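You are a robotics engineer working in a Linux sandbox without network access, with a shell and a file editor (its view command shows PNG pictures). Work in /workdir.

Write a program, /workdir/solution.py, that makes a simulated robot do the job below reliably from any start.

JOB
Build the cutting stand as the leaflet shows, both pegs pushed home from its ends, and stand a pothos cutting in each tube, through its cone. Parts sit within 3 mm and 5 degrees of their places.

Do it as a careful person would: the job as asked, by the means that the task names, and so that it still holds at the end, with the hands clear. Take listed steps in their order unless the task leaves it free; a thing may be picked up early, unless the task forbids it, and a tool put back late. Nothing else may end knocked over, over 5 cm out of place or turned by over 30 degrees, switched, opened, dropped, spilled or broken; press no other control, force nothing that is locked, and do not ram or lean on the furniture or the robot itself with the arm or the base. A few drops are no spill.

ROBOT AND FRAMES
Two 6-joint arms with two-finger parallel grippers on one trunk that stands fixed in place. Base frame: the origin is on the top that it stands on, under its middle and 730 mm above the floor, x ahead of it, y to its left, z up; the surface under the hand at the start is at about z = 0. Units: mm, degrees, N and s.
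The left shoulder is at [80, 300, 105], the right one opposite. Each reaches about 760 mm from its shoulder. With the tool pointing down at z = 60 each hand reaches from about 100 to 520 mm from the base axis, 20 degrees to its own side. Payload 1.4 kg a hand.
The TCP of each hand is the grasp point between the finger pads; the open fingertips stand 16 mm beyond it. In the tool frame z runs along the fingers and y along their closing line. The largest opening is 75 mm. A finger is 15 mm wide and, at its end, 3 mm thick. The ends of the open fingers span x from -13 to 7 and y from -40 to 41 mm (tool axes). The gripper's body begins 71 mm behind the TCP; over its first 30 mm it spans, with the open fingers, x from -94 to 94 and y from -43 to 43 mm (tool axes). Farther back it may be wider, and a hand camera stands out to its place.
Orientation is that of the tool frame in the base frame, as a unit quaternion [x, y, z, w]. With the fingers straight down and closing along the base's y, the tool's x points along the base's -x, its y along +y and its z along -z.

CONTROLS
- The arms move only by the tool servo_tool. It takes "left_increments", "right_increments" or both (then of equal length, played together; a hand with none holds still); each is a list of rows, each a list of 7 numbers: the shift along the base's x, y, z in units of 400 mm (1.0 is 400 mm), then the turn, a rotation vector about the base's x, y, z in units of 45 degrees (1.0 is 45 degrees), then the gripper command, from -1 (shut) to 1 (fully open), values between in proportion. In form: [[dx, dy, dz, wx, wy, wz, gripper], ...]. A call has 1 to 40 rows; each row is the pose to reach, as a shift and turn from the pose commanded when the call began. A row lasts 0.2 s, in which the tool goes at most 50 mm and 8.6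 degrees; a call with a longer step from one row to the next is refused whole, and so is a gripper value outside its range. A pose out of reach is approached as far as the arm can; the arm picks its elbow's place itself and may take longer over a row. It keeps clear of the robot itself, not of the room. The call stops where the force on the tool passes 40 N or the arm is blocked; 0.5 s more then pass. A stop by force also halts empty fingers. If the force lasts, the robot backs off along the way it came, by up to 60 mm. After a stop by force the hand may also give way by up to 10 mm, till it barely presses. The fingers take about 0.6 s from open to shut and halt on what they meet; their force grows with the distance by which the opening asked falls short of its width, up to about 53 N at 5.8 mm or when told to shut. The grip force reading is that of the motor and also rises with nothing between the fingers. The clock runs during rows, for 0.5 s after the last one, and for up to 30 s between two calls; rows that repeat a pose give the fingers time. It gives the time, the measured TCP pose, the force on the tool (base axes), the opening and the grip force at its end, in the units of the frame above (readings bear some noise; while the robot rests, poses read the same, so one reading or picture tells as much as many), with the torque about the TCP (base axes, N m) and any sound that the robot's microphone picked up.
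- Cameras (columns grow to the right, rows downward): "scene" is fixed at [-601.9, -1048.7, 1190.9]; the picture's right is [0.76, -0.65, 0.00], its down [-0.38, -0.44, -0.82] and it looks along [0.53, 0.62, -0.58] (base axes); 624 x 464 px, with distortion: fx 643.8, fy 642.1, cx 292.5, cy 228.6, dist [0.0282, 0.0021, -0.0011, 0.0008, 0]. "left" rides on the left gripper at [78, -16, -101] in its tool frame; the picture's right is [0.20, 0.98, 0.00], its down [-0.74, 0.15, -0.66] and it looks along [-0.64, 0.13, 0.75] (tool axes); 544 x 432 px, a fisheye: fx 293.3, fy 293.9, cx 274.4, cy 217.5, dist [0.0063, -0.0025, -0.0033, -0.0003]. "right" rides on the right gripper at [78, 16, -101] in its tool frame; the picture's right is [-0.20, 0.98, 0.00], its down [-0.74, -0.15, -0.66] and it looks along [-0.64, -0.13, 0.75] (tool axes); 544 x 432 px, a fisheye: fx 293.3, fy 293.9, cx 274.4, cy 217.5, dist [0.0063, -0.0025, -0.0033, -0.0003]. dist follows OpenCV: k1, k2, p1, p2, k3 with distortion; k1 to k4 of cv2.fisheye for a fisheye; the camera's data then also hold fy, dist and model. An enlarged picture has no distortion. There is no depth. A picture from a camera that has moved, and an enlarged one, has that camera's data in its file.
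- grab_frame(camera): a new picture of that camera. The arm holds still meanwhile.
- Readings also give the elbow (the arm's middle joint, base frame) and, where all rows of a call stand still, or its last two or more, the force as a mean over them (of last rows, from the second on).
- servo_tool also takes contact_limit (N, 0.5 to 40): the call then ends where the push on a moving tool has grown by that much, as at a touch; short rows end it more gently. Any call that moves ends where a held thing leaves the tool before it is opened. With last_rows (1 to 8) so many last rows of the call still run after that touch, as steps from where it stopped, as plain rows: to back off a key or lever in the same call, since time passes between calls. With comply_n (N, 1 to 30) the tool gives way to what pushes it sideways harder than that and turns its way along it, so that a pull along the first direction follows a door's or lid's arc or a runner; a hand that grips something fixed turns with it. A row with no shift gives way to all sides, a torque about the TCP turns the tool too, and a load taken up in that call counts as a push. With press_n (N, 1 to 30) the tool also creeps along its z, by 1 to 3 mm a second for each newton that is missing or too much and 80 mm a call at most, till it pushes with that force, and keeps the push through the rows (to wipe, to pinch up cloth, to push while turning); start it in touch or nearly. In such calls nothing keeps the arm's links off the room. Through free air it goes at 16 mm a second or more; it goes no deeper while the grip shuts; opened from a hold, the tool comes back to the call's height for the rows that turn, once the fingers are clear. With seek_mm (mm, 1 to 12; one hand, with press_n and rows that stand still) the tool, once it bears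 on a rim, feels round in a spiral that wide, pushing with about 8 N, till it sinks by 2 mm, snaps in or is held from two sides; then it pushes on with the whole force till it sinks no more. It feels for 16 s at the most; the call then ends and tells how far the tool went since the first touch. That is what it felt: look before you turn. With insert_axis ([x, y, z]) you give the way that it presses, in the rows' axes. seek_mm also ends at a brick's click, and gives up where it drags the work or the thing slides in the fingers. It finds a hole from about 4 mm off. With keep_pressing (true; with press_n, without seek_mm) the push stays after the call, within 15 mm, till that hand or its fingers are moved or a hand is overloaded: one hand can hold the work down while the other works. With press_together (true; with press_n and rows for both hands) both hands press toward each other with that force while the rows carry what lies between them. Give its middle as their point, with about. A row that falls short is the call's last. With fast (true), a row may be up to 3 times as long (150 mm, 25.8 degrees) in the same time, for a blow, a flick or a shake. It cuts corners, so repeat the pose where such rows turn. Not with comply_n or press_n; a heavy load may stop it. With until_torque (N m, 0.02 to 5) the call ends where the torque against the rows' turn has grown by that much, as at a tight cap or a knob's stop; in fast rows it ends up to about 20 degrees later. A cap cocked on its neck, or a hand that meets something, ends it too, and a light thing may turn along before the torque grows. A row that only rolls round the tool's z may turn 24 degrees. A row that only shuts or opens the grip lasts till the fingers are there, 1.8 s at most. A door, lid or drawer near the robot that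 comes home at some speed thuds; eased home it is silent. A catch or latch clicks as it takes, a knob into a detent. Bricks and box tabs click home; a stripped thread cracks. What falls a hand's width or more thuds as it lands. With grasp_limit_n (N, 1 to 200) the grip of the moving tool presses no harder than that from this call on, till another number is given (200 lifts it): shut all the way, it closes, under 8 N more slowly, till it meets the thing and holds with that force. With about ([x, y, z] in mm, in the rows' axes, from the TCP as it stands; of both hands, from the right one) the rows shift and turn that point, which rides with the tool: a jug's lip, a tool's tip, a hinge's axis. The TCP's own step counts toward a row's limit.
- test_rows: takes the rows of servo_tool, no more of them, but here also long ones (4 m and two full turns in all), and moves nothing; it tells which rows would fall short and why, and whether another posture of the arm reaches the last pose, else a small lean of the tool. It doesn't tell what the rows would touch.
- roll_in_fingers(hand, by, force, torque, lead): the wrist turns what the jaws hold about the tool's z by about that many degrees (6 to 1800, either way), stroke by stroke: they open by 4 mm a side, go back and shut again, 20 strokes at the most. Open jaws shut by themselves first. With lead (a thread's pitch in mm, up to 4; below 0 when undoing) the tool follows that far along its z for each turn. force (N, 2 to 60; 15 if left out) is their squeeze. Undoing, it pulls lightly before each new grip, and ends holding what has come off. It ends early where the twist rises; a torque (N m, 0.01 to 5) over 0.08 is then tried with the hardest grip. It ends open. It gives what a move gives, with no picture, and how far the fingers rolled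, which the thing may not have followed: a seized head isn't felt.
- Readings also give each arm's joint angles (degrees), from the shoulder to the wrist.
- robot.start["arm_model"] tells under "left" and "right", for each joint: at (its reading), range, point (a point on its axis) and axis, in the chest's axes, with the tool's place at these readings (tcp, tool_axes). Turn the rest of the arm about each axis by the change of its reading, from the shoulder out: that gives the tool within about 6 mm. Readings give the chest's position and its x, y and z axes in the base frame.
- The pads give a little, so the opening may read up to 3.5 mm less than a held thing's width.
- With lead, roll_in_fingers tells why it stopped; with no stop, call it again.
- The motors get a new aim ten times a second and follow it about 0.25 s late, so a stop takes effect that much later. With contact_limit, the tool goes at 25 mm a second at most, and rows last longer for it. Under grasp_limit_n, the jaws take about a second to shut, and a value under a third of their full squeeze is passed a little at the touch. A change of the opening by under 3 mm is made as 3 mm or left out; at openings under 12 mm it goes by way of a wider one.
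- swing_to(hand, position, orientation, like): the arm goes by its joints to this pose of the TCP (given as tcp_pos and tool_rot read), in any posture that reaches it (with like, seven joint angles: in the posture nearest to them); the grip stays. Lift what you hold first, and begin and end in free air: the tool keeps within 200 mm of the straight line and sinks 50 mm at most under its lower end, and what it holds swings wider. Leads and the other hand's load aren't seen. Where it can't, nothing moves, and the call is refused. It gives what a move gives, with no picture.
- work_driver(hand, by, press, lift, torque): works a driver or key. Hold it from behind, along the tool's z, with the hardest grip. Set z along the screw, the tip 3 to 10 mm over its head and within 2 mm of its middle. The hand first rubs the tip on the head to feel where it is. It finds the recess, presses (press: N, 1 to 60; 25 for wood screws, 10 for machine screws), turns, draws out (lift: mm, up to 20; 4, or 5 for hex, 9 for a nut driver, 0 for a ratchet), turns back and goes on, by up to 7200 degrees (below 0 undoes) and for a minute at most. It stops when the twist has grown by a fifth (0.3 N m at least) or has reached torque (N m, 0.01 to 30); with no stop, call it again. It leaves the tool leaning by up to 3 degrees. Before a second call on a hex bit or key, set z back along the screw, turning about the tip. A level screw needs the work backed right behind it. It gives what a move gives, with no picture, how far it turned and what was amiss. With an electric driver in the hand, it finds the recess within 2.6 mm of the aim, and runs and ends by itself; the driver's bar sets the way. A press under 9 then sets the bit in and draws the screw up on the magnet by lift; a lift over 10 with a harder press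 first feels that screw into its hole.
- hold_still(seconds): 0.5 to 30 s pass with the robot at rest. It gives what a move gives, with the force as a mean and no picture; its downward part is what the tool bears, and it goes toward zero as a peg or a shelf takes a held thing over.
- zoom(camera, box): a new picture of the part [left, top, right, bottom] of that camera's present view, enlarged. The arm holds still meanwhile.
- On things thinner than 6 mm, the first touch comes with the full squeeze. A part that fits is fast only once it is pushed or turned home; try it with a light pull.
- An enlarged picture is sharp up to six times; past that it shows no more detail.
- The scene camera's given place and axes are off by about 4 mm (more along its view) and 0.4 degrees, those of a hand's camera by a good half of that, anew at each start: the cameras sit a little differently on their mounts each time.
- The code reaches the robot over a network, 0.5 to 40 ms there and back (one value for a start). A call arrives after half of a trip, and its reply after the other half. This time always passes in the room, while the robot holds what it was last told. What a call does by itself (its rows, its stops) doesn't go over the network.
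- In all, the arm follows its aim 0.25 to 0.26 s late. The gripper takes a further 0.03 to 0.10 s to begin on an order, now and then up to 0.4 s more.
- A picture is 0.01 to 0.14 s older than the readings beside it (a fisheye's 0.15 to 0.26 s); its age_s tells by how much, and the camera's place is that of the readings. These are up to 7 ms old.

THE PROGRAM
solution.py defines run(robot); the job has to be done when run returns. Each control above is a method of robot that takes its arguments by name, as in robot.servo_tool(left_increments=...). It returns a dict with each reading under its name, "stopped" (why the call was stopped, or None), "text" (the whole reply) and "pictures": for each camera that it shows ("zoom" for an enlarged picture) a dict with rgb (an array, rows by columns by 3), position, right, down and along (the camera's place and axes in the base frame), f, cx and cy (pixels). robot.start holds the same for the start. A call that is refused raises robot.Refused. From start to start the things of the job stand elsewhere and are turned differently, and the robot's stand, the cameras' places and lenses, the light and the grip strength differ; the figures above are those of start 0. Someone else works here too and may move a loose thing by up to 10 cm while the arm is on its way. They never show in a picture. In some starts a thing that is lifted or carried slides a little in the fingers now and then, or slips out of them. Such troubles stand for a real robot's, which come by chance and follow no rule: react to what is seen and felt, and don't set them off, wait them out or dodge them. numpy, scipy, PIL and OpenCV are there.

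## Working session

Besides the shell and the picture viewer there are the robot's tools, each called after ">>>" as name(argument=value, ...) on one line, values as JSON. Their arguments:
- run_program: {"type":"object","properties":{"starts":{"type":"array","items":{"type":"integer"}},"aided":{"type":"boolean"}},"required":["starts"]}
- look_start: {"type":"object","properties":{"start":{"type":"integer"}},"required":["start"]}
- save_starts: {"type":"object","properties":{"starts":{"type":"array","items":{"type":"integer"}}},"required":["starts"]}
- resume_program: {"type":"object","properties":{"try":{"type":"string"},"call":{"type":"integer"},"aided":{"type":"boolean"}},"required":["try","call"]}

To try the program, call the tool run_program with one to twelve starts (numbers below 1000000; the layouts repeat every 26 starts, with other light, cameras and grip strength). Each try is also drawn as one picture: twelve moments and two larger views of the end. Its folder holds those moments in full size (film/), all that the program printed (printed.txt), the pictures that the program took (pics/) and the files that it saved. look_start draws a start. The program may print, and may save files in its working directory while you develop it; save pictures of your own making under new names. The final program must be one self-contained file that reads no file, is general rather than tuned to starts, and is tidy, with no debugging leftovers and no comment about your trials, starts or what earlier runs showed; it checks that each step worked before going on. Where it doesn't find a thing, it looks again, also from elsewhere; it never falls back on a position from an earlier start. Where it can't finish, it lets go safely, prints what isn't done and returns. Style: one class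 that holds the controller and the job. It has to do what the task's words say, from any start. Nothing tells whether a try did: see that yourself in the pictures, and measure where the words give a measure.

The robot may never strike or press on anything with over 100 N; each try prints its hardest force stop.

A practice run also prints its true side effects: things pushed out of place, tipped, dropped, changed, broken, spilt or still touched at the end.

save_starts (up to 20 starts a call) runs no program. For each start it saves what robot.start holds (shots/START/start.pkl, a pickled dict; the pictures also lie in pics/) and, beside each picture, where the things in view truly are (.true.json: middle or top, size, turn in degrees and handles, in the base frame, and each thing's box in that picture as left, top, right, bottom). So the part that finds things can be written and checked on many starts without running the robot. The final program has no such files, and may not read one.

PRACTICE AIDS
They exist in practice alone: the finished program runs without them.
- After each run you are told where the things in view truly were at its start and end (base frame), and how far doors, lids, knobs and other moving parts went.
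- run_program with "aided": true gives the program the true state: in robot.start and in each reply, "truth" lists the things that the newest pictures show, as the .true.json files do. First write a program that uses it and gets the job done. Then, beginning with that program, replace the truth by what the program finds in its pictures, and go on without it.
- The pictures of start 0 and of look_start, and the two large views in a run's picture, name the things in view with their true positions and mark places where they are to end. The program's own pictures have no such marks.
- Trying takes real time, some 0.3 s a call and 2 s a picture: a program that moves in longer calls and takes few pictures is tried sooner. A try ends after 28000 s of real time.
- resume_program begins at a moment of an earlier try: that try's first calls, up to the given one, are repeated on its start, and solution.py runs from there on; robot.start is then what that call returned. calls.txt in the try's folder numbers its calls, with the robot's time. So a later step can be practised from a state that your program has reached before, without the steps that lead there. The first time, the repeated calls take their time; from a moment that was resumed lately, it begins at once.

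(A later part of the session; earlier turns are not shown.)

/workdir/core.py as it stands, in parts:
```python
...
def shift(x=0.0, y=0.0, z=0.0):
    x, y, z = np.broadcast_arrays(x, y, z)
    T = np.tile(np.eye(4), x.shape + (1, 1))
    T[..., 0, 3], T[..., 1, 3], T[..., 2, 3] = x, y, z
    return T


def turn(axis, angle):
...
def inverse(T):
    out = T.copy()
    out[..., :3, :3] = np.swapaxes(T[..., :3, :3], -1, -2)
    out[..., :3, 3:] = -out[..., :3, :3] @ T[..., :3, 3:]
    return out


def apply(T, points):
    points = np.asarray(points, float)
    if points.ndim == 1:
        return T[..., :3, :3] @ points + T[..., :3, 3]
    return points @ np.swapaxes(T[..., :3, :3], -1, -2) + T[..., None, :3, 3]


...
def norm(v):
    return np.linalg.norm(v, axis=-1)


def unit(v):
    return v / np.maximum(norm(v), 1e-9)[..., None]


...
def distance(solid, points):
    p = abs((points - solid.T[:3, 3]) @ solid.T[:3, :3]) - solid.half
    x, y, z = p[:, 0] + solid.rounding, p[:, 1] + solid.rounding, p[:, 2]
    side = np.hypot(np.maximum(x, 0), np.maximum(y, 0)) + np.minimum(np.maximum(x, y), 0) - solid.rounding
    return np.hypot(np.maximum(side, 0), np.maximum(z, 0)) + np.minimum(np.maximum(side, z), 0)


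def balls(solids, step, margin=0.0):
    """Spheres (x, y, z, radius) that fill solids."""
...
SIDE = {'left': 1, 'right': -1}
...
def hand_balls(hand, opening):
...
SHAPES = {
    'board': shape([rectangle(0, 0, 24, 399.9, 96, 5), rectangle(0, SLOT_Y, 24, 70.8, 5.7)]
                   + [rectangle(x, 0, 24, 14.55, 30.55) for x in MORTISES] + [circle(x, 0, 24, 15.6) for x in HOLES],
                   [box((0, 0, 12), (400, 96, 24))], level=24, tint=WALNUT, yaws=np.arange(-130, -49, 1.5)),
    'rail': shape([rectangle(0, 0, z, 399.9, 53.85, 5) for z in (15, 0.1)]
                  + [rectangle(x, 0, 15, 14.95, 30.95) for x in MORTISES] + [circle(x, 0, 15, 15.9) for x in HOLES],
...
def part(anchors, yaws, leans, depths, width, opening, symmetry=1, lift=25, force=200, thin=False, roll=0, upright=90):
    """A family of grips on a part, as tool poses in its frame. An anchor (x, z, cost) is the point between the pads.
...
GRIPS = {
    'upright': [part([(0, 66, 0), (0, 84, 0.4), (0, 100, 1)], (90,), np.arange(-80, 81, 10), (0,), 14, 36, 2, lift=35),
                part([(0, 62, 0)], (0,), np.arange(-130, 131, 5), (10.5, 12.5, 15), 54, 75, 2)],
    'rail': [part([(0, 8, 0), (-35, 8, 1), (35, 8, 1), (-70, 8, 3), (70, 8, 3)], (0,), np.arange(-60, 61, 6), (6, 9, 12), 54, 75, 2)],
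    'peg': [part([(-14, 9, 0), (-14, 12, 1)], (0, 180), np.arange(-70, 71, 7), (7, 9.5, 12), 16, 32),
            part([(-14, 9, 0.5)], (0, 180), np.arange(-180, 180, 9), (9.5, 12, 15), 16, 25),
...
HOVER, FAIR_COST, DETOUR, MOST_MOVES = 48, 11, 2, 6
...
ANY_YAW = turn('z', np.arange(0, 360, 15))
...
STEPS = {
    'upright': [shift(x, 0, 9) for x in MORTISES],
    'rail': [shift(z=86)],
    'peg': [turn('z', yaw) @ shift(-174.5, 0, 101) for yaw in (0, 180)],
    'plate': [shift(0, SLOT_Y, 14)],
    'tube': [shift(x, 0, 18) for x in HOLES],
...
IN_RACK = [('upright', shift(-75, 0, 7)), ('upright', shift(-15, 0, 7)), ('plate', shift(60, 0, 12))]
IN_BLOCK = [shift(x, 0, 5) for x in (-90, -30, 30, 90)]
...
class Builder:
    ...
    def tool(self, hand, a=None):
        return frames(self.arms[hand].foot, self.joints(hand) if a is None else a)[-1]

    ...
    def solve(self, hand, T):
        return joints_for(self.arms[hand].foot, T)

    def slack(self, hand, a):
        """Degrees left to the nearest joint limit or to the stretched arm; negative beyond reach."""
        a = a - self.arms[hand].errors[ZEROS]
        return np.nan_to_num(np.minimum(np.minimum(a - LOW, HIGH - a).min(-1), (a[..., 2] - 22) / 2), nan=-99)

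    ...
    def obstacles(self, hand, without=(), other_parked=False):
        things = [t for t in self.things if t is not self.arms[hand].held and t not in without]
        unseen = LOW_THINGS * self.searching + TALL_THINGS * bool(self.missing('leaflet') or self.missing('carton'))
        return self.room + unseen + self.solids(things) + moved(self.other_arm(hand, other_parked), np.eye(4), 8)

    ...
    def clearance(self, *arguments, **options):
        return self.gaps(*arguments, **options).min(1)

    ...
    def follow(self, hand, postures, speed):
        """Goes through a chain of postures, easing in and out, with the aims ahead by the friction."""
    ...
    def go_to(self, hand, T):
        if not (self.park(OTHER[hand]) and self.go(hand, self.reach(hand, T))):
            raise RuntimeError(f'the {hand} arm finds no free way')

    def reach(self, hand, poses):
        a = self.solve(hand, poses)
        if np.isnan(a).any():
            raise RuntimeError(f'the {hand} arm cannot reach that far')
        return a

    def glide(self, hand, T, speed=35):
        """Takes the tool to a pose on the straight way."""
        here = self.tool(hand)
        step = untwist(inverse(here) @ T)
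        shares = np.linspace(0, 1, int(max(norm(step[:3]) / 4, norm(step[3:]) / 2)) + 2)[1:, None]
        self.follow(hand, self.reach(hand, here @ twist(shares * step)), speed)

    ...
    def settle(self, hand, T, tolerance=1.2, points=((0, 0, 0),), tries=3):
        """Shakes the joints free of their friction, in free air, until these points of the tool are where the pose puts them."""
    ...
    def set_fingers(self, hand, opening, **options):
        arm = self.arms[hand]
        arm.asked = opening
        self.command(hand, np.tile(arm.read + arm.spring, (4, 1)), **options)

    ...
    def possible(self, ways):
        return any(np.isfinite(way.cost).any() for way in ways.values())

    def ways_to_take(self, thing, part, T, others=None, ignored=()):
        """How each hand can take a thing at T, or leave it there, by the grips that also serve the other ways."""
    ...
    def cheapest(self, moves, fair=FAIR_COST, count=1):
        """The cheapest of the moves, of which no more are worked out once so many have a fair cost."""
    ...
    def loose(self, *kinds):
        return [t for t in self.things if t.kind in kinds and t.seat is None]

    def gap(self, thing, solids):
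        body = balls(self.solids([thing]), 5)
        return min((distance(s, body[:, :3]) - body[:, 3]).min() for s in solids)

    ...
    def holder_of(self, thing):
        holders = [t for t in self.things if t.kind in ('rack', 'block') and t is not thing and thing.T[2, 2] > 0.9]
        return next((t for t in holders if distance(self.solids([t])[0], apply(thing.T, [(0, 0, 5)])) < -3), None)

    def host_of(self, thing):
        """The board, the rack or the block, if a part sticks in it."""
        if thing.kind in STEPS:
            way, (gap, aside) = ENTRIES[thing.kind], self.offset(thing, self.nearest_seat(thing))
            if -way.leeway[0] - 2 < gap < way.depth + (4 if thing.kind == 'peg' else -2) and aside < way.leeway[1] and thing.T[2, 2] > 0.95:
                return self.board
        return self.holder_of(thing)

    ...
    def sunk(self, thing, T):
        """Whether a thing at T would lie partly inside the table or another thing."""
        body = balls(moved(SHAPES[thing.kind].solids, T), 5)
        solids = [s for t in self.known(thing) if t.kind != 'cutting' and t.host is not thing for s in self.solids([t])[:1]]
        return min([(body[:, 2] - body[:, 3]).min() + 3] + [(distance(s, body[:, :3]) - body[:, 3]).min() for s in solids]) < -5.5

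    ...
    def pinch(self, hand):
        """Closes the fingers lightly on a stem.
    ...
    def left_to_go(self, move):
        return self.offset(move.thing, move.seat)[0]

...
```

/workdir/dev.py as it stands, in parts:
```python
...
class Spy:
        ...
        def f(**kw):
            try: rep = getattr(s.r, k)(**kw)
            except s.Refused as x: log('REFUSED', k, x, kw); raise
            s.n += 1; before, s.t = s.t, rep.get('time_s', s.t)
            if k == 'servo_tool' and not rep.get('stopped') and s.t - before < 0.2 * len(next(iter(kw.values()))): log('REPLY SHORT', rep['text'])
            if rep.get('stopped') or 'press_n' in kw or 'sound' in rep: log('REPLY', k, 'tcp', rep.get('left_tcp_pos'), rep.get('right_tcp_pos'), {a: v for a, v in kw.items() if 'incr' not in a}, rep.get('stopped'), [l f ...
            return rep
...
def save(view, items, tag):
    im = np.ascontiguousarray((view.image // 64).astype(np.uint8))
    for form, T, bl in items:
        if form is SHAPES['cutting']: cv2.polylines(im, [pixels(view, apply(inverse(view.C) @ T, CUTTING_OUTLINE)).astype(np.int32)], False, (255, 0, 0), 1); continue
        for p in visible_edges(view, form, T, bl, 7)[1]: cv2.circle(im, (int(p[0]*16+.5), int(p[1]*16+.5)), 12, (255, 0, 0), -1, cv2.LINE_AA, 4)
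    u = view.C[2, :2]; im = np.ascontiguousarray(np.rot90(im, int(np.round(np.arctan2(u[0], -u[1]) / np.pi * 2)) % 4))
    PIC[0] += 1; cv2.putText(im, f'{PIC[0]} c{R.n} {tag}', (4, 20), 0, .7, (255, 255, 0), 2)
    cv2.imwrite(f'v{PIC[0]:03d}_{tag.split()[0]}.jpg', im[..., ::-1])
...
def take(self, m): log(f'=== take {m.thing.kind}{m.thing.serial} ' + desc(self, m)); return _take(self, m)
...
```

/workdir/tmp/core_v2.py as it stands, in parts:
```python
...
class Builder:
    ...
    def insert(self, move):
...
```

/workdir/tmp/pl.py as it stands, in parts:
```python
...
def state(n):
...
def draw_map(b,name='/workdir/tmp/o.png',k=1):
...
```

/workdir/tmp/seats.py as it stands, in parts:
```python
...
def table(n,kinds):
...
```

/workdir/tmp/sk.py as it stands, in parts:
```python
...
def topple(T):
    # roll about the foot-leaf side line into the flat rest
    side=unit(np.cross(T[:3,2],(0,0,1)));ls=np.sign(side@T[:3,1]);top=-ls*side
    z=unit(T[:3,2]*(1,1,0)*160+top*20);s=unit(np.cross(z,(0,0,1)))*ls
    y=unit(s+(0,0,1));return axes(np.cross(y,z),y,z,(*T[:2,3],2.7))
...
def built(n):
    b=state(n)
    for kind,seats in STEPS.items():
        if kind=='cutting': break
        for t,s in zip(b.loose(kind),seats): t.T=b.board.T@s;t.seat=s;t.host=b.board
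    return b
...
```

```bash
cd /workdir
cat > tmp/e1.py <<'EOF'
import sys; sys.path.insert(0,'/workdir/tmp'); from ed import Ed; e=Ed()
# grips on the stem keep off the leaf
e.rep('''ALONG_STEM = (-135, -120, -105, -90, -75, -60, 45, 60, 75, 90, 105, 120, 135)
''','''def on_stem(anchors, depths, opening):
    """A family of grips on a cutting's stem; those cost more whose fingers come near the leaf, as a touch topples it."""
    family = part(anchors, np.arange(0, 360, 15), np.r_[-135:-59:15, 45:136:15], depths, 6, opening, lift=30, thin=True)
    fingers = hand_balls('left', opening)
    points = apply(family.grips, fingers[fingers[:, 3] == 0, :3])
    gaps = np.min([distance(s, points.reshape(-1, 3)) for s in SHAPES['cutting'].solids[1:]], 0).reshape(len(points), -1).min(1)
    family.cost += np.interp(gaps, (0, 4, 9), (5, 1.5, 0))
    return family


''')
e.cut("    'cutting': [part([(0, 142, 0)", "}\n# One finger behind", """    'cutting': [on_stem([(0, 142, 0), (0, 130, 0.3)], (3, 7, 10.5, 13.5), 22),
                on_stem([(0, z, 1 + abs(z - 130) / 50) for z in range(15, 160, 20)], (9, 13.5), 15)],
""")
e.rep('''        for back, tolerance in ((20, 1.2), (7 if lowest < 2 else 0, 1.0)):
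            self.glide(hand, shift(*back * way) @ T, 30)
            self.settle(hand, shift(*back * way) @ T, tolerance, tries=3)
        if lowest < 2:
            self.glide(hand, shift(z=-lowest - 2) @ T, 12)
''','''        propped = move.thing.kind == 'cutting' and 8 < apply(T, (0, 0, 8))[2] < 45
        for back, tolerance in ((20, 1.2), (12 if propped else 7 if lowest < 2 else 0, 1.0)):
            self.glide(hand, shift(*back * way) @ T, 30)
            self.settle(hand, shift(*back * way) @ T, tolerance, tries=3)
        if propped:
            toward = 0.4 * unit(move.thing.T[:3, 1] * (1, 1, 0)) + (0, 0, 1)
            self.follow(hand, self.reach(hand, T @ shift(y=np.array([0, 2.5]) * np.sign(T[:3, 1] @ toward))), 12)
        elif lowest < 2:
            self.glide(hand, shift(z=-lowest - 2) @ T, 12)
''')
e.rep('''        """Takes the open fingers round a thing; fingertips that belong on the table are set down on it."""''',
'''        """Takes the open fingers round a thing; fingertips that belong on the table are set down on it.

        A stem that is propped up by its leaf topples easily, so the finger that would raise it is brought the nearer.
        """''')
e.rep("self.reply[move.hand + '_finger_force'] > 0.6","self.reply[move.hand + '_finger_force'] > 0.4")
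e.cut("    def pinch(self, hand):","    def take(self, move):",'''    def pinch(self, move):
        """Closes the fingers lightly on a stem, the more firmly the farther from its leaf.

        Under a force limit, the first touch would come with the full squeeze. So an opening just short of the stem's width is
        asked for, as often as it takes for the fingers to stop where they hold it.
        """
        hand, need = move.hand, np.interp(move.grip[2, 3], (60, 135), (3, 1.5))
        for count in range(24):
            self.set_fingers(hand, 4.7, grasp_limit_n=200)
            force = self.reply[hand + '_finger_force']
            if force > np.interp(count, (7, 15), (need, 1.1)) or force < 0.4 and self.arms[hand].opening < 4.6:
                return
            self.set_fingers(hand, self.rng.uniform(8.3, 11))

''')
e.rep("self.pinch(hand) if","self.pinch(move) if")
# rack slots, sunk
e.cut("    def holder_of(self, thing):","    def host_of(self, thing):",'''    def holder_of(self, thing):
        """The rack or the block, if a thing stands in one of its holes."""
        for holder in self.things if thing.T[2, 2] > 0.9 else ():
            holes = {'rack': [hole for kind, hole in IN_RACK if kind == thing.kind], 'block': IN_BLOCK * (thing.kind == 'cutting')}
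            if any(norm((holder.T @ hole - thing.T)[:3, 3]) < (9 if holder.kind == 'rack' else 25) for hole in holes.get(holder.kind, ())):
                return holder
        return None

''')
e.rep("        if found.T[2, 2] < 0.9 and self.sunk(thing, found.T):","        if thing.kind in STEPS and not self.host_of(Record(kind=thing.kind, T=found.T)) and self.sunk(thing, found.T):")
# peg depth
e.rep("return self.left_to_go(move) < {'rail': 10, 'peg': 23}.get(kind, 3)","return self.left_to_go(move) < {'rail': 10, 'peg': 18.8}.get(kind, 3)")
e.rep("for push in way.push * np.array([1, 2]):\n                if self.left_to_go(move) > goal + (4 if goal > way.last else 1.5) or (goal == 0 and push == way.push):",
      "for push in way.push * np.arange(1, 4 if kind == 'peg' else 3):\n                if self.left_to_go(move) > goal + (4 if goal > way.last else 1.5) or (goal == 0 and push == way.push):")
# raking
e.rep('''    # ------------------------------------------------------------ checking by eye
''','''    def strokes(self, thing):
        """Ways in which a thing would yield to a fingertip without meeting another: the point pushed, and the poses it goes through."""
        shares, middle = np.linspace(0, 1, 7), SHAPES[thing.kind].solids[0].T[:3, 3]
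        if thing.kind == 'cutting':
            ends = [((0, 0, z), shift(*apply(thing.T, (0, 0, pivot)))) for z, pivot in ((25, 175), (145, 0))]
            out = [(point, P @ turn('z', angle * shares) @ inverse(P) @ thing.T) for point, P in ends for angle in (-50, -35, -20, 20, 35, 50)]
        else:
            out = [(middle, shift(*np.outer(way, shares)) @ thing.T) for length in (30, 60, 100) for way in apply(ANY_YAW[::2], (length, 0, 0))]
        body = balls(SHAPES[thing.kind].solids, 5)
        solids = self.room + self.solids([t for t in self.things if t is not thing and t not in self.loose('cutting')])
        rim = ConvexHull(self.tabletop).equations

        def room(T):
            points = apply(T, body[:, :3])
            return (np.min([40 - (points[:, :2] @ rim[:, :2].T + rim[:, 2]).max(1)] + [distance(s, points) for s in solids], 0) - body[:, 3]).min()

        return [(point, poses) for point, poses in out if min(map(room, poses[1:])) > min(room(poses[0]) - 2, 3)]

    def rake_way(self, hand, thing, point, poses):
        """Postures that set the shut fingers down behind a point of a thing and draw them along the table; None if there are none."""
        n, uniform, fingers = 30000, self.rng.uniform, hand_balls(hand, RAKE)
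        start, end = apply(poses[[0, -1]], point) * (1, 1, 0)
        outward = np.degrees(np.arctan2(*(start - self.arms[hand].foot[:3, 3])[1::-1]))
        swing, roll, lean, behind = outward + uniform(-1, 1, n) ** 3 * 180, uniform(0, 360, n), uniform(0, 64, n), uniform(8, 60, n)
        easing = np.minimum(lean, uniform(-10, 35, n).clip(0))

        def tools(i, share):
            R = turn('z', swing[i]) @ turn('y', 180 - lean[i] + share * easing[i]) @ turn('z', roll[i]) @ shift(z=-16)
            tips = start + unit(end - start) * (share * (norm(end - start) + 10) - behind[i])[:, None]
            return shift(*tips[:, :2].T, -apply(R, fingers[fingers[:, 2] > 9, :3])[..., 2].min(1)) @ R

        i = np.arange(n)
        for share in (0, 1):
            i = i[self.slack(hand, self.solve(hand, tools(i, share))) > 1.5]
        i = i[np.argsort(behind[i] * self.rng.uniform(1, 2, len(i)))[:1500]]
        i = i[self.clearance(hand, self.solve(hand, tools(i, 0)), self.solids([thing]), RAKE, floor=-3.2) > 3][:100]
        if not len(i):
            return None
        chain = [tools(i, share) for share in np.linspace(0, 1, 9)]
        lifts = [[shift(*height * unit(np.eye(3)[2] - 0.5 * T[:, :3, 2]).T) @ T for height in (15, 40)] for T in (chain[0], chain[-1])]
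        a = self.solve(hand, np.array(lifts[0][::-1] + chain + lifts[1]))
        fine = self.slack(hand, a).min(0) > 0.5
        a, i = a[:, fine], i[fine]
        gaps = self.clearance(hand, a.reshape(-1, 6), self.obstacles(hand, [thing], True), RAKE, floor=-20, far=20).reshape(len(a), -1).min(0)
        gaps[self.clearance(hand, a.reshape(-1, 6), [], RAKE, floor=-0.5).reshape(len(a), -1).min(0) < 0] = 0
        cost = np.where(gaps > 2, behind[i] / 8 + 150 / (gaps + 5) ** 2, np.inf)
        return Record(hand=hand, thing=thing, postures=a[:, cost.argmin()], T=poses[-1], cost=cost.min()) if np.isfinite(cost).any() else None

    def plan_rake(self, thing):
        """A stroke that draws a thing which no hand can take to where one can, or at least nearer."""
        def distance_of(T):
            return min(norm(apply(T, SHAPES[thing.kind].solids[0].T[:3, 3]) - arm.foot[:3, 3]) for arm in self.arms.values())

        def options():
            for point, poses in sorted(self.strokes(thing), key=lambda stroke: distance_of(stroke[1][-1])):
                stroke = self.cheapest(self.rake_way(hand, thing, point, poses) for hand in SIDE)
                if stroke:
                    ways = (self.ways_to_take(thing, part, stroke.T, ignored=self.loose('cutting')) for part in GRIPS[thing.kind])
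                    costs = [way.cost.min() for both in ways for way in both.values()]
                    gain = distance_of(thing.T) - distance_of(stroke.T)
                    stroke.cost += min(costs + [40 - gain / 5 if gain > 12 else np.inf])
                    yield stroke if np.isfinite(stroke.cost) else None

        return self.cheapest(options(), 14, 2)

    # ------------------------------------------------------------ checking by eye
''')
e.rep("HOVER, FAIR_COST, DETOUR, MOST_MOVES = 48, 11, 2, 6","HOVER, FAIR_COST, DETOUR, MOST_MOVES = 48, 11, 2, 6\n# The opening of the fingers when they rake a thing along the table.\nRAKE = 3.0")
e.rep('''    # ------------------------------------------------------------ fitting
''','''    def rake(self, stroke):
        """Draws a thing along the table; it and the cuttings near its way have to be found anew."""
        hand, thing = stroke.hand, stroke.thing
        poses = self.tool(hand, stroke.postures)
        self.set_fingers(hand, RAKE)
        self.go_to(hand, poses[0])
        self.follow(hand, stroke.postures[1:2], 30)
        self.settle(hand, poses[1])
        thing.T, thing.moves = stroke.T, thing.moves + 1
        for other in [thing] + [t for t in self.loose('cutting') if self.gap(t, self.solids([thing])) < 20]:
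            other.lost, other.views = True, None
        self.follow(hand, self.reach(hand, shift(z=-2) @ poses[2:-2]), 20)
        self.follow(hand, stroke.postures[-2:], 30)

    # ------------------------------------------------------------ fitting
''')
e.rep('''        if not move:
            raise RuntimeError(f'no {kind} can be brought to its seat')
        move.thing.mishaps += 1''','''        if not move:
            stroke = self.cheapest(self.plan_rake(thing) for thing in self.loose(kind) if not thing.host and thing.moves < MOST_MOVES)
            if not stroke:
                raise RuntimeError(f'no {kind} can be brought to its seat')
            return self.rake(stroke)
        move.thing.mishaps += 1''')
e.save()
EOF
python3 tmp/e1.py; cd tmp; cat > rk.py <<'EOF'
from sk import *
def show(b,s):
    if not s: return None
    T=b.tool(s.hand,s.postures)
    return f"{s.hand} c{s.cost:.1f} tip {apply(T[2],(0,0,16))[:2].round()}->{apply(T[-3],(0,0,16))[:2].round()} lean {np.degrees(np.arccos(-T[2,2,2])):.0f}->{np.degrees(np.arccos(-T[-3,2,2])):.0f} J6 {s.postures[2,5]:.0f} turn {np.degrees(np.arccos(min(1,s.T[:3,2]@s.thing.T[:3,2]))):.0f}"
def tryit(b,t,tag):
    t0=time.time();out=[]
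    for k in range(3):
        others=[o for o in b.loose('cutting') if o is not t]
        if any(b.possible(b.ways_to_take(t,p,t.T,ignored=others)) for p in GRIPS[t.kind]): out.append('takeable');break
        n=len(b.strokes(t));s=b.plan_rake(t);out.append((n,show(b,s)))
        if not s: break
        t.T=s.T
    print(tag,t.kind,t.serial,out,f'{time.time()-t0:.0f}s',flush=True)
if __name__=='__main__':
  for n in sys.argv[1:]:
    if '_' in n:
        b=state(n)
        for t in b.loose('peg') or b.loose('cutting'): tryit(b,t,n)
        continue
    if n=='16':
        b=state(16)
        for t in b.loose('peg'): tryit(b,t,n)
    b=built(n)
    for t in b.loose('cutting'):
        if t.host or abs(roll(t.T))>25 and t.T[2,2]>.05: continue
        T0=t.T;t.T=topple(T0) if T0[2,2]>.05 else T0
        keep=b.things;b.things=[o for o in keep if o is t or o.kind!='cutting'];tryit(b,t,n);b.things=keep;t.T=T0
EOF
(python3 rk.py 226_2802.9 233_2453.0 229_2654.9 183_1837.0 218_1105.3 16 > a.txt 2>&1 & python3 rk.py 1 5 10 11 14 18 23 25 > b.txt 2>&1; wait); grep -hv "\['takeable'\]" a.txt b.txt | cut -c1-330
```

```text
226_2802.9 cutting 21 [(6, 'left c9.2 tip [697. 142.]->[574. 191.] lean 54->21 J6 -90 turn 50'), 'takeable'] 6s
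226_2802.9 cutting 22 [(6, None)] 7s
233_2453.0 cutting 20 [(6, 'left c4.6 tip [634. 274.]->[536. 294.] lean 34->9 J6 -72 turn 35'), 'takeable'] 2s
229_2654.9 cutting 21 [(3, 'left c8.2 tip [705. 157.]->[575. 201.] lean 50->19 J6 -39 turn 50'), 'takeable'] 2s
183_1837.0 cutting 22 [(2, None)] 1s
218_1105.3 peg 14 [(1, None)] 1s
16 peg 11 [(20, None)] 9s
16 cutting 17 [(6, None)] 6s
1 cutting 21 [(3, None)] 1s
1 cutting 23 [(0, None)] 0s
5 cutting 16 [(3, 'left c4.4 tip [612. 536.]->[535. 477.] lean 45->10 J6 -106 turn 35'), 'takeable'] 2s
10 cutting 20 [(6, 'left c4.6 tip [677. 369.]->[595. 316.] lean 35->10 J6 96 turn 35'), 'takeable'] 2s
10 cutting 22 [(6, 'left c5.3 tip [611. 326.]->[551. 308.] lean 27->12 J6 -3 turn 20'), 'takeable'] 2s
11 cutting 17 [(5, 'left c4.8 tip [685. 374.]->[548. 377.] lean 32->6 J6 -97 turn 50'), 'takeable'] 2s
11 cutting 18 [(2, 'left c5.0 tip [672. 328.]->[584. 286.] lean 39->25 J6 102 turn 35'), 'takeable'] 2s
14 cutting 16 [(4, 'left c32.7 tip [632. 560.]->[539. 530.] lean 33->15 J6 -48 turn 35'), (5, 'left c4.7 tip [596. 424.]->[640. 468.] lean 32->32 J6 -72 turn 20'), 'takeable'] 7s
18 cutting 20 [(6, 'left c5.6 tip [696. 133.]->[647. 169.] lean 63->43 J6 -93 turn 20'), 'takeable'] 5s
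18 cutting 22 [(5, None)] 4s
23 cutting 22 [(3, 'left c4.9 tip [622. 212.]->[562. 289.] lean 27->22 J6 -13 turn 35'), 'takeable'] 2s
25 cutting 19 [(2, 'left c5.3 tip [634. 399.]->[576. 382.] lean 36->8 J6 -103 turn 20'), 'takeable'] 2s
```

```bash
cd /workdir; cat > tmp/e1.py <<'EOF'
import sys; sys.path.insert(0,'/workdir/tmp'); from ed import Ed; e=Ed()
e.rep("turns = turn('z', [(np.degrees(np.arctan2(T[2, 1], T[2, 0])) + 7.5) % 15 - 7.5])",
      "level = (np.degrees(np.arctan2(T[2, 1], T[2, 0])) + 7.5) % 15 - 7.5\n            turns = turn('z', level + np.array([0] if part is GRIPS['cutting'][0] else [0, -7.5, 7.5]))")
e.rep("on_stem([(0, z, 1 + abs(z - 130) / 50) for z in range(15, 160, 20)], (9, 13.5), 15)],","on_stem([(0, z, 1 + abs(z - 130) / 50) for z in range(15, 160, 26)], (9, 13.5, 15), 15)],")
e.rep("    family.cost += np.interp(gaps, (0, 4, 9), (5, 1.5, 0))","    family.cost += np.interp(gaps, (0, 4, 9), (5, 1.5, 0)) + np.resize(np.maximum(np.array(depths) - 13.5, 0) * 2, len(gaps))")
e.save()
EOF
python3 tmp/e1.py; cd tmp; cat > rk2.py <<'EOF'
from rk import *
import sys
def trace(f,ev,arg):
    if f.f_code.co_name!='rake_way': return None
    def loc(f,ev,arg):
        if ev=='line' and 'i' in f.f_locals:
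            n=len(f.f_locals['i'])
            if not T_ or T_[-1]!=n: T_.append(n)
        if ev=='return' and 'gaps' in f.f_locals: T_.append(('gap',f.f_locals['gaps'].max().round(1) if len(f.f_locals['gaps']) else None))
        return loc
    return loc
ims=[]
for n,ser in (('226_2802.9',22),('183_1837.0',22),('16p',11),('16',17),('1',21),('1',23)):
    b=state(n) if '_' in n else state(16) if n=='16p' else built(n);t=[t for t in b.things if t.serial==ser][0]
    if t.kind=='cutting' and '_' not in n: t.T=topple(t.T)
    if t.kind=='cutting': b.things=[o for o in b.things if o is t or o.kind!='cutting']
    print(n,ser,[b.possible(b.ways_to_take(t,p,t.T)) for p in GRIPS[t.kind]])
    im=draw_map(b,None);c=int(800-t.T[1,3]);ims.append(np.pad(im,((0,0),(300,300),(0,0)),constant_values=255)[:560,c:c+600])
    for p,P in b.strokes(t)[:8]:
        for h in SIDE:
            T_=[];sys.settrace(trace);r=b.rake_way(h,t,p,P);sys.settrace(None)
            if len(T_)>2 or T_[-1]: print('   ',h,apply(P[[0,-1]],p)[:,:2].round().tolist(),T_,show(b,r))
cv2.imwrite('o.png',np.vstack([np.hstack(ims[:3]),np.hstack(ims[3:])]))
EOF
python3 rk2.py 2>&1 | sed 's/np.float64//g' | cut -c1-200
```

```text
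226_2802.9 22 [False, True]
    left [[541.0, 76.0], [593.0, 80.0]] [30000, 14632, 7636, 1500, 100, 94, ('gap', (-17.0))] None
    right [[541.0, 76.0], [593.0, 80.0]] [30000, 9030, 3483, 1500, 100, 95, ('gap', (-17.6))] None
    left [[541.0, 76.0], [630.0, 94.0]] [30000, 14305, 5602, 1500, 100, 96, ('gap', (-18.4))] None
    right [[541.0, 76.0], [630.0, 94.0]] [30000, 9101, 1998, 1500, 100, ('gap', (-21.3))] None
    left [[541.0, 76.0], [661.0, 117.0]] [30000, 14086, 4441, 1500, 100, 97, ('gap', (-19.3))] None
    right [[541.0, 76.0], [661.0, 117.0]] [30000, 9437, 945, 100, ('gap', (-22.1))] None
    left [[555.0, 196.0], [659.0, 131.0]] [30000, 15981, 5095, 1500, 100, 96, ('gap', (3.3))] left c3.9 tip [543. 203.]->[656. 134.] lean 35->34 J6 -46 turn 50
    right [[555.0, 196.0], [659.0, 131.0]] [30000, 3110, 399, 100, ('gap', (-25.7))] None
    left [[555.0, 196.0], [635.0, 160.0]] [30000, 16015, 6845, 1500, 100, 97, ('gap', (3.5))] left c3.5 tip [545. 200.]->[633. 161.] lean 22->22 J6 -86 turn 35
    right [[555.0, 196.0], [635.0, 160.0]] [30000, 3342, 461, 100, ('gap', (-22.5))] None
    left [[555.0, 196.0], [603.0, 181.0]] [30000, 16235, 9513, 1500, 100, 92, ('gap', (10.1))] left c2.0 tip [545. 199.]->[603. 181.] lean 49->39 J6 3 turn 20
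    right [[555.0, 196.0], [603.0, 181.0]] [30000, 3522, 801, 100, ('gap', (-21.8))] None
183_1837.0 22 [False, False]
    left [[711.0, 541.0], [660.0, 542.0]] [30000, 1446, 968, 50, 49, ('gap', (-2.3))] None
    left [[711.0, 541.0], [624.0, 531.0]] [30000, 1416, 1218, 39, 37, ('gap', (-1.9))] None
16p 11 [False, False, False, False]
    right [[672.0, -588.0], [698.0, -573.0]] [30000, 4898, 1767, 1500, 100, ('gap', (-15.0))] None
    right [[672.0, -588.0], [687.0, -562.0]] [30000, 3942, 1734, 1500, 100, ('gap', (-11.8))] None
    right [[672.0, -588.0], [672.0, -558.0]] [30000, 3135, 1639, 1500, 100, ('gap', (-11.1))] None
    right [[672.0, -588.0], [657.0, -562.0]] [30000, 2481, 1478, 100, ('gap', (-11.5))] None
    right [[672.0, -588.0], [646.0, -573.0]] [30000, 2143, 1335, 6, ('gap', (-20.4))] None
    right [[672.0, -588.0], [642.0, -588.0]] [30000, 2300, 1372, 3, ('gap', (-53.3))] None
    right [[672.0, -588.0], [646.0, -603.0]] [30000, 2844, 1561, 1500, 31, ('gap', (-45.5))] None
    right [[672.0, -588.0], [657.0, -614.0]] [30000, 3826, 1804, 1500, 96, ('gap', (-31.3))] None
16 17 [False, True]
    left [[355.0, -243.0], [240.0, -189.0]] [30000, 5495, 5030, 1500, 100, 95, ('gap', (-9.0))] None
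    right [[355.0, -243.0], [240.0, -189.0]] [30000, 18774, 16813, 1500, 100, 90, ('gap', (-8.0))] None
    left [[355.0, -243.0], [269.0, -215.0]] [30000, 5712, 4758, 1500, 100, 89, ('gap', (-7.8))] None
    right [[355.0, -243.0], [269.0, -215.0]] [30000, 18931, 17600, 1500, 87, 73, ('gap', (-8.0))] None
    left [[355.0, -243.0], [304.0, -233.0]] [30000, 6036, 4396, 1500, 100, 90, ('gap', (-8.1))] None
    right [[355.0, -243.0], [304.0, -233.0]] [30000, 18808, 18124, 1500, 100, 99, ('gap', (-8.8))] None
    left [[356.0, -123.0], [306.0, -131.0]] [30000, 12255, 10433, 1500, 100, 82, ('gap', (-1.1))] None
    right [[356.0, -123.0], [306.0, -131.0]] [30000, 18313, 17941, 1500, 100, 90, ('gap', (-3.9))] None
    left [[356.0, -123.0], [272.0, -149.0]] [30000, 12714, 10651, 1500, 93, 63, ('gap', (-1.7))] None
    right [[356.0, -123.0], [272.0, -149.0]] [30000, 18295, 17663, 1500, 87, 80, ('gap', (-2.9))] None
    left [[356.0, -123.0], [244.0, -174.0]] [30000, 12974, 9861, 1500, 68, 53, ('gap', (-2.3))] None
    right [[356.0, -123.0], [244.0, -174.0]] [30000, 18170, 17300, 1500, 50, 46, ('gap', (-3.4))] None
1 21 [False, False]
    left [[726.0, 538.0], [675.0, 540.0]] [30000, 874, 580, 14, ('gap', (-14.2))] None
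    left [[726.0, 538.0], [639.0, 529.0]] [30000, 778, 674, 15, ('gap', (-11.5))] None
    left [[726.0, 538.0], [606.0, 510.0]] [30000, 786, 767, 6, ('gap', (-14.4))] None
1 23 [False, True]
```

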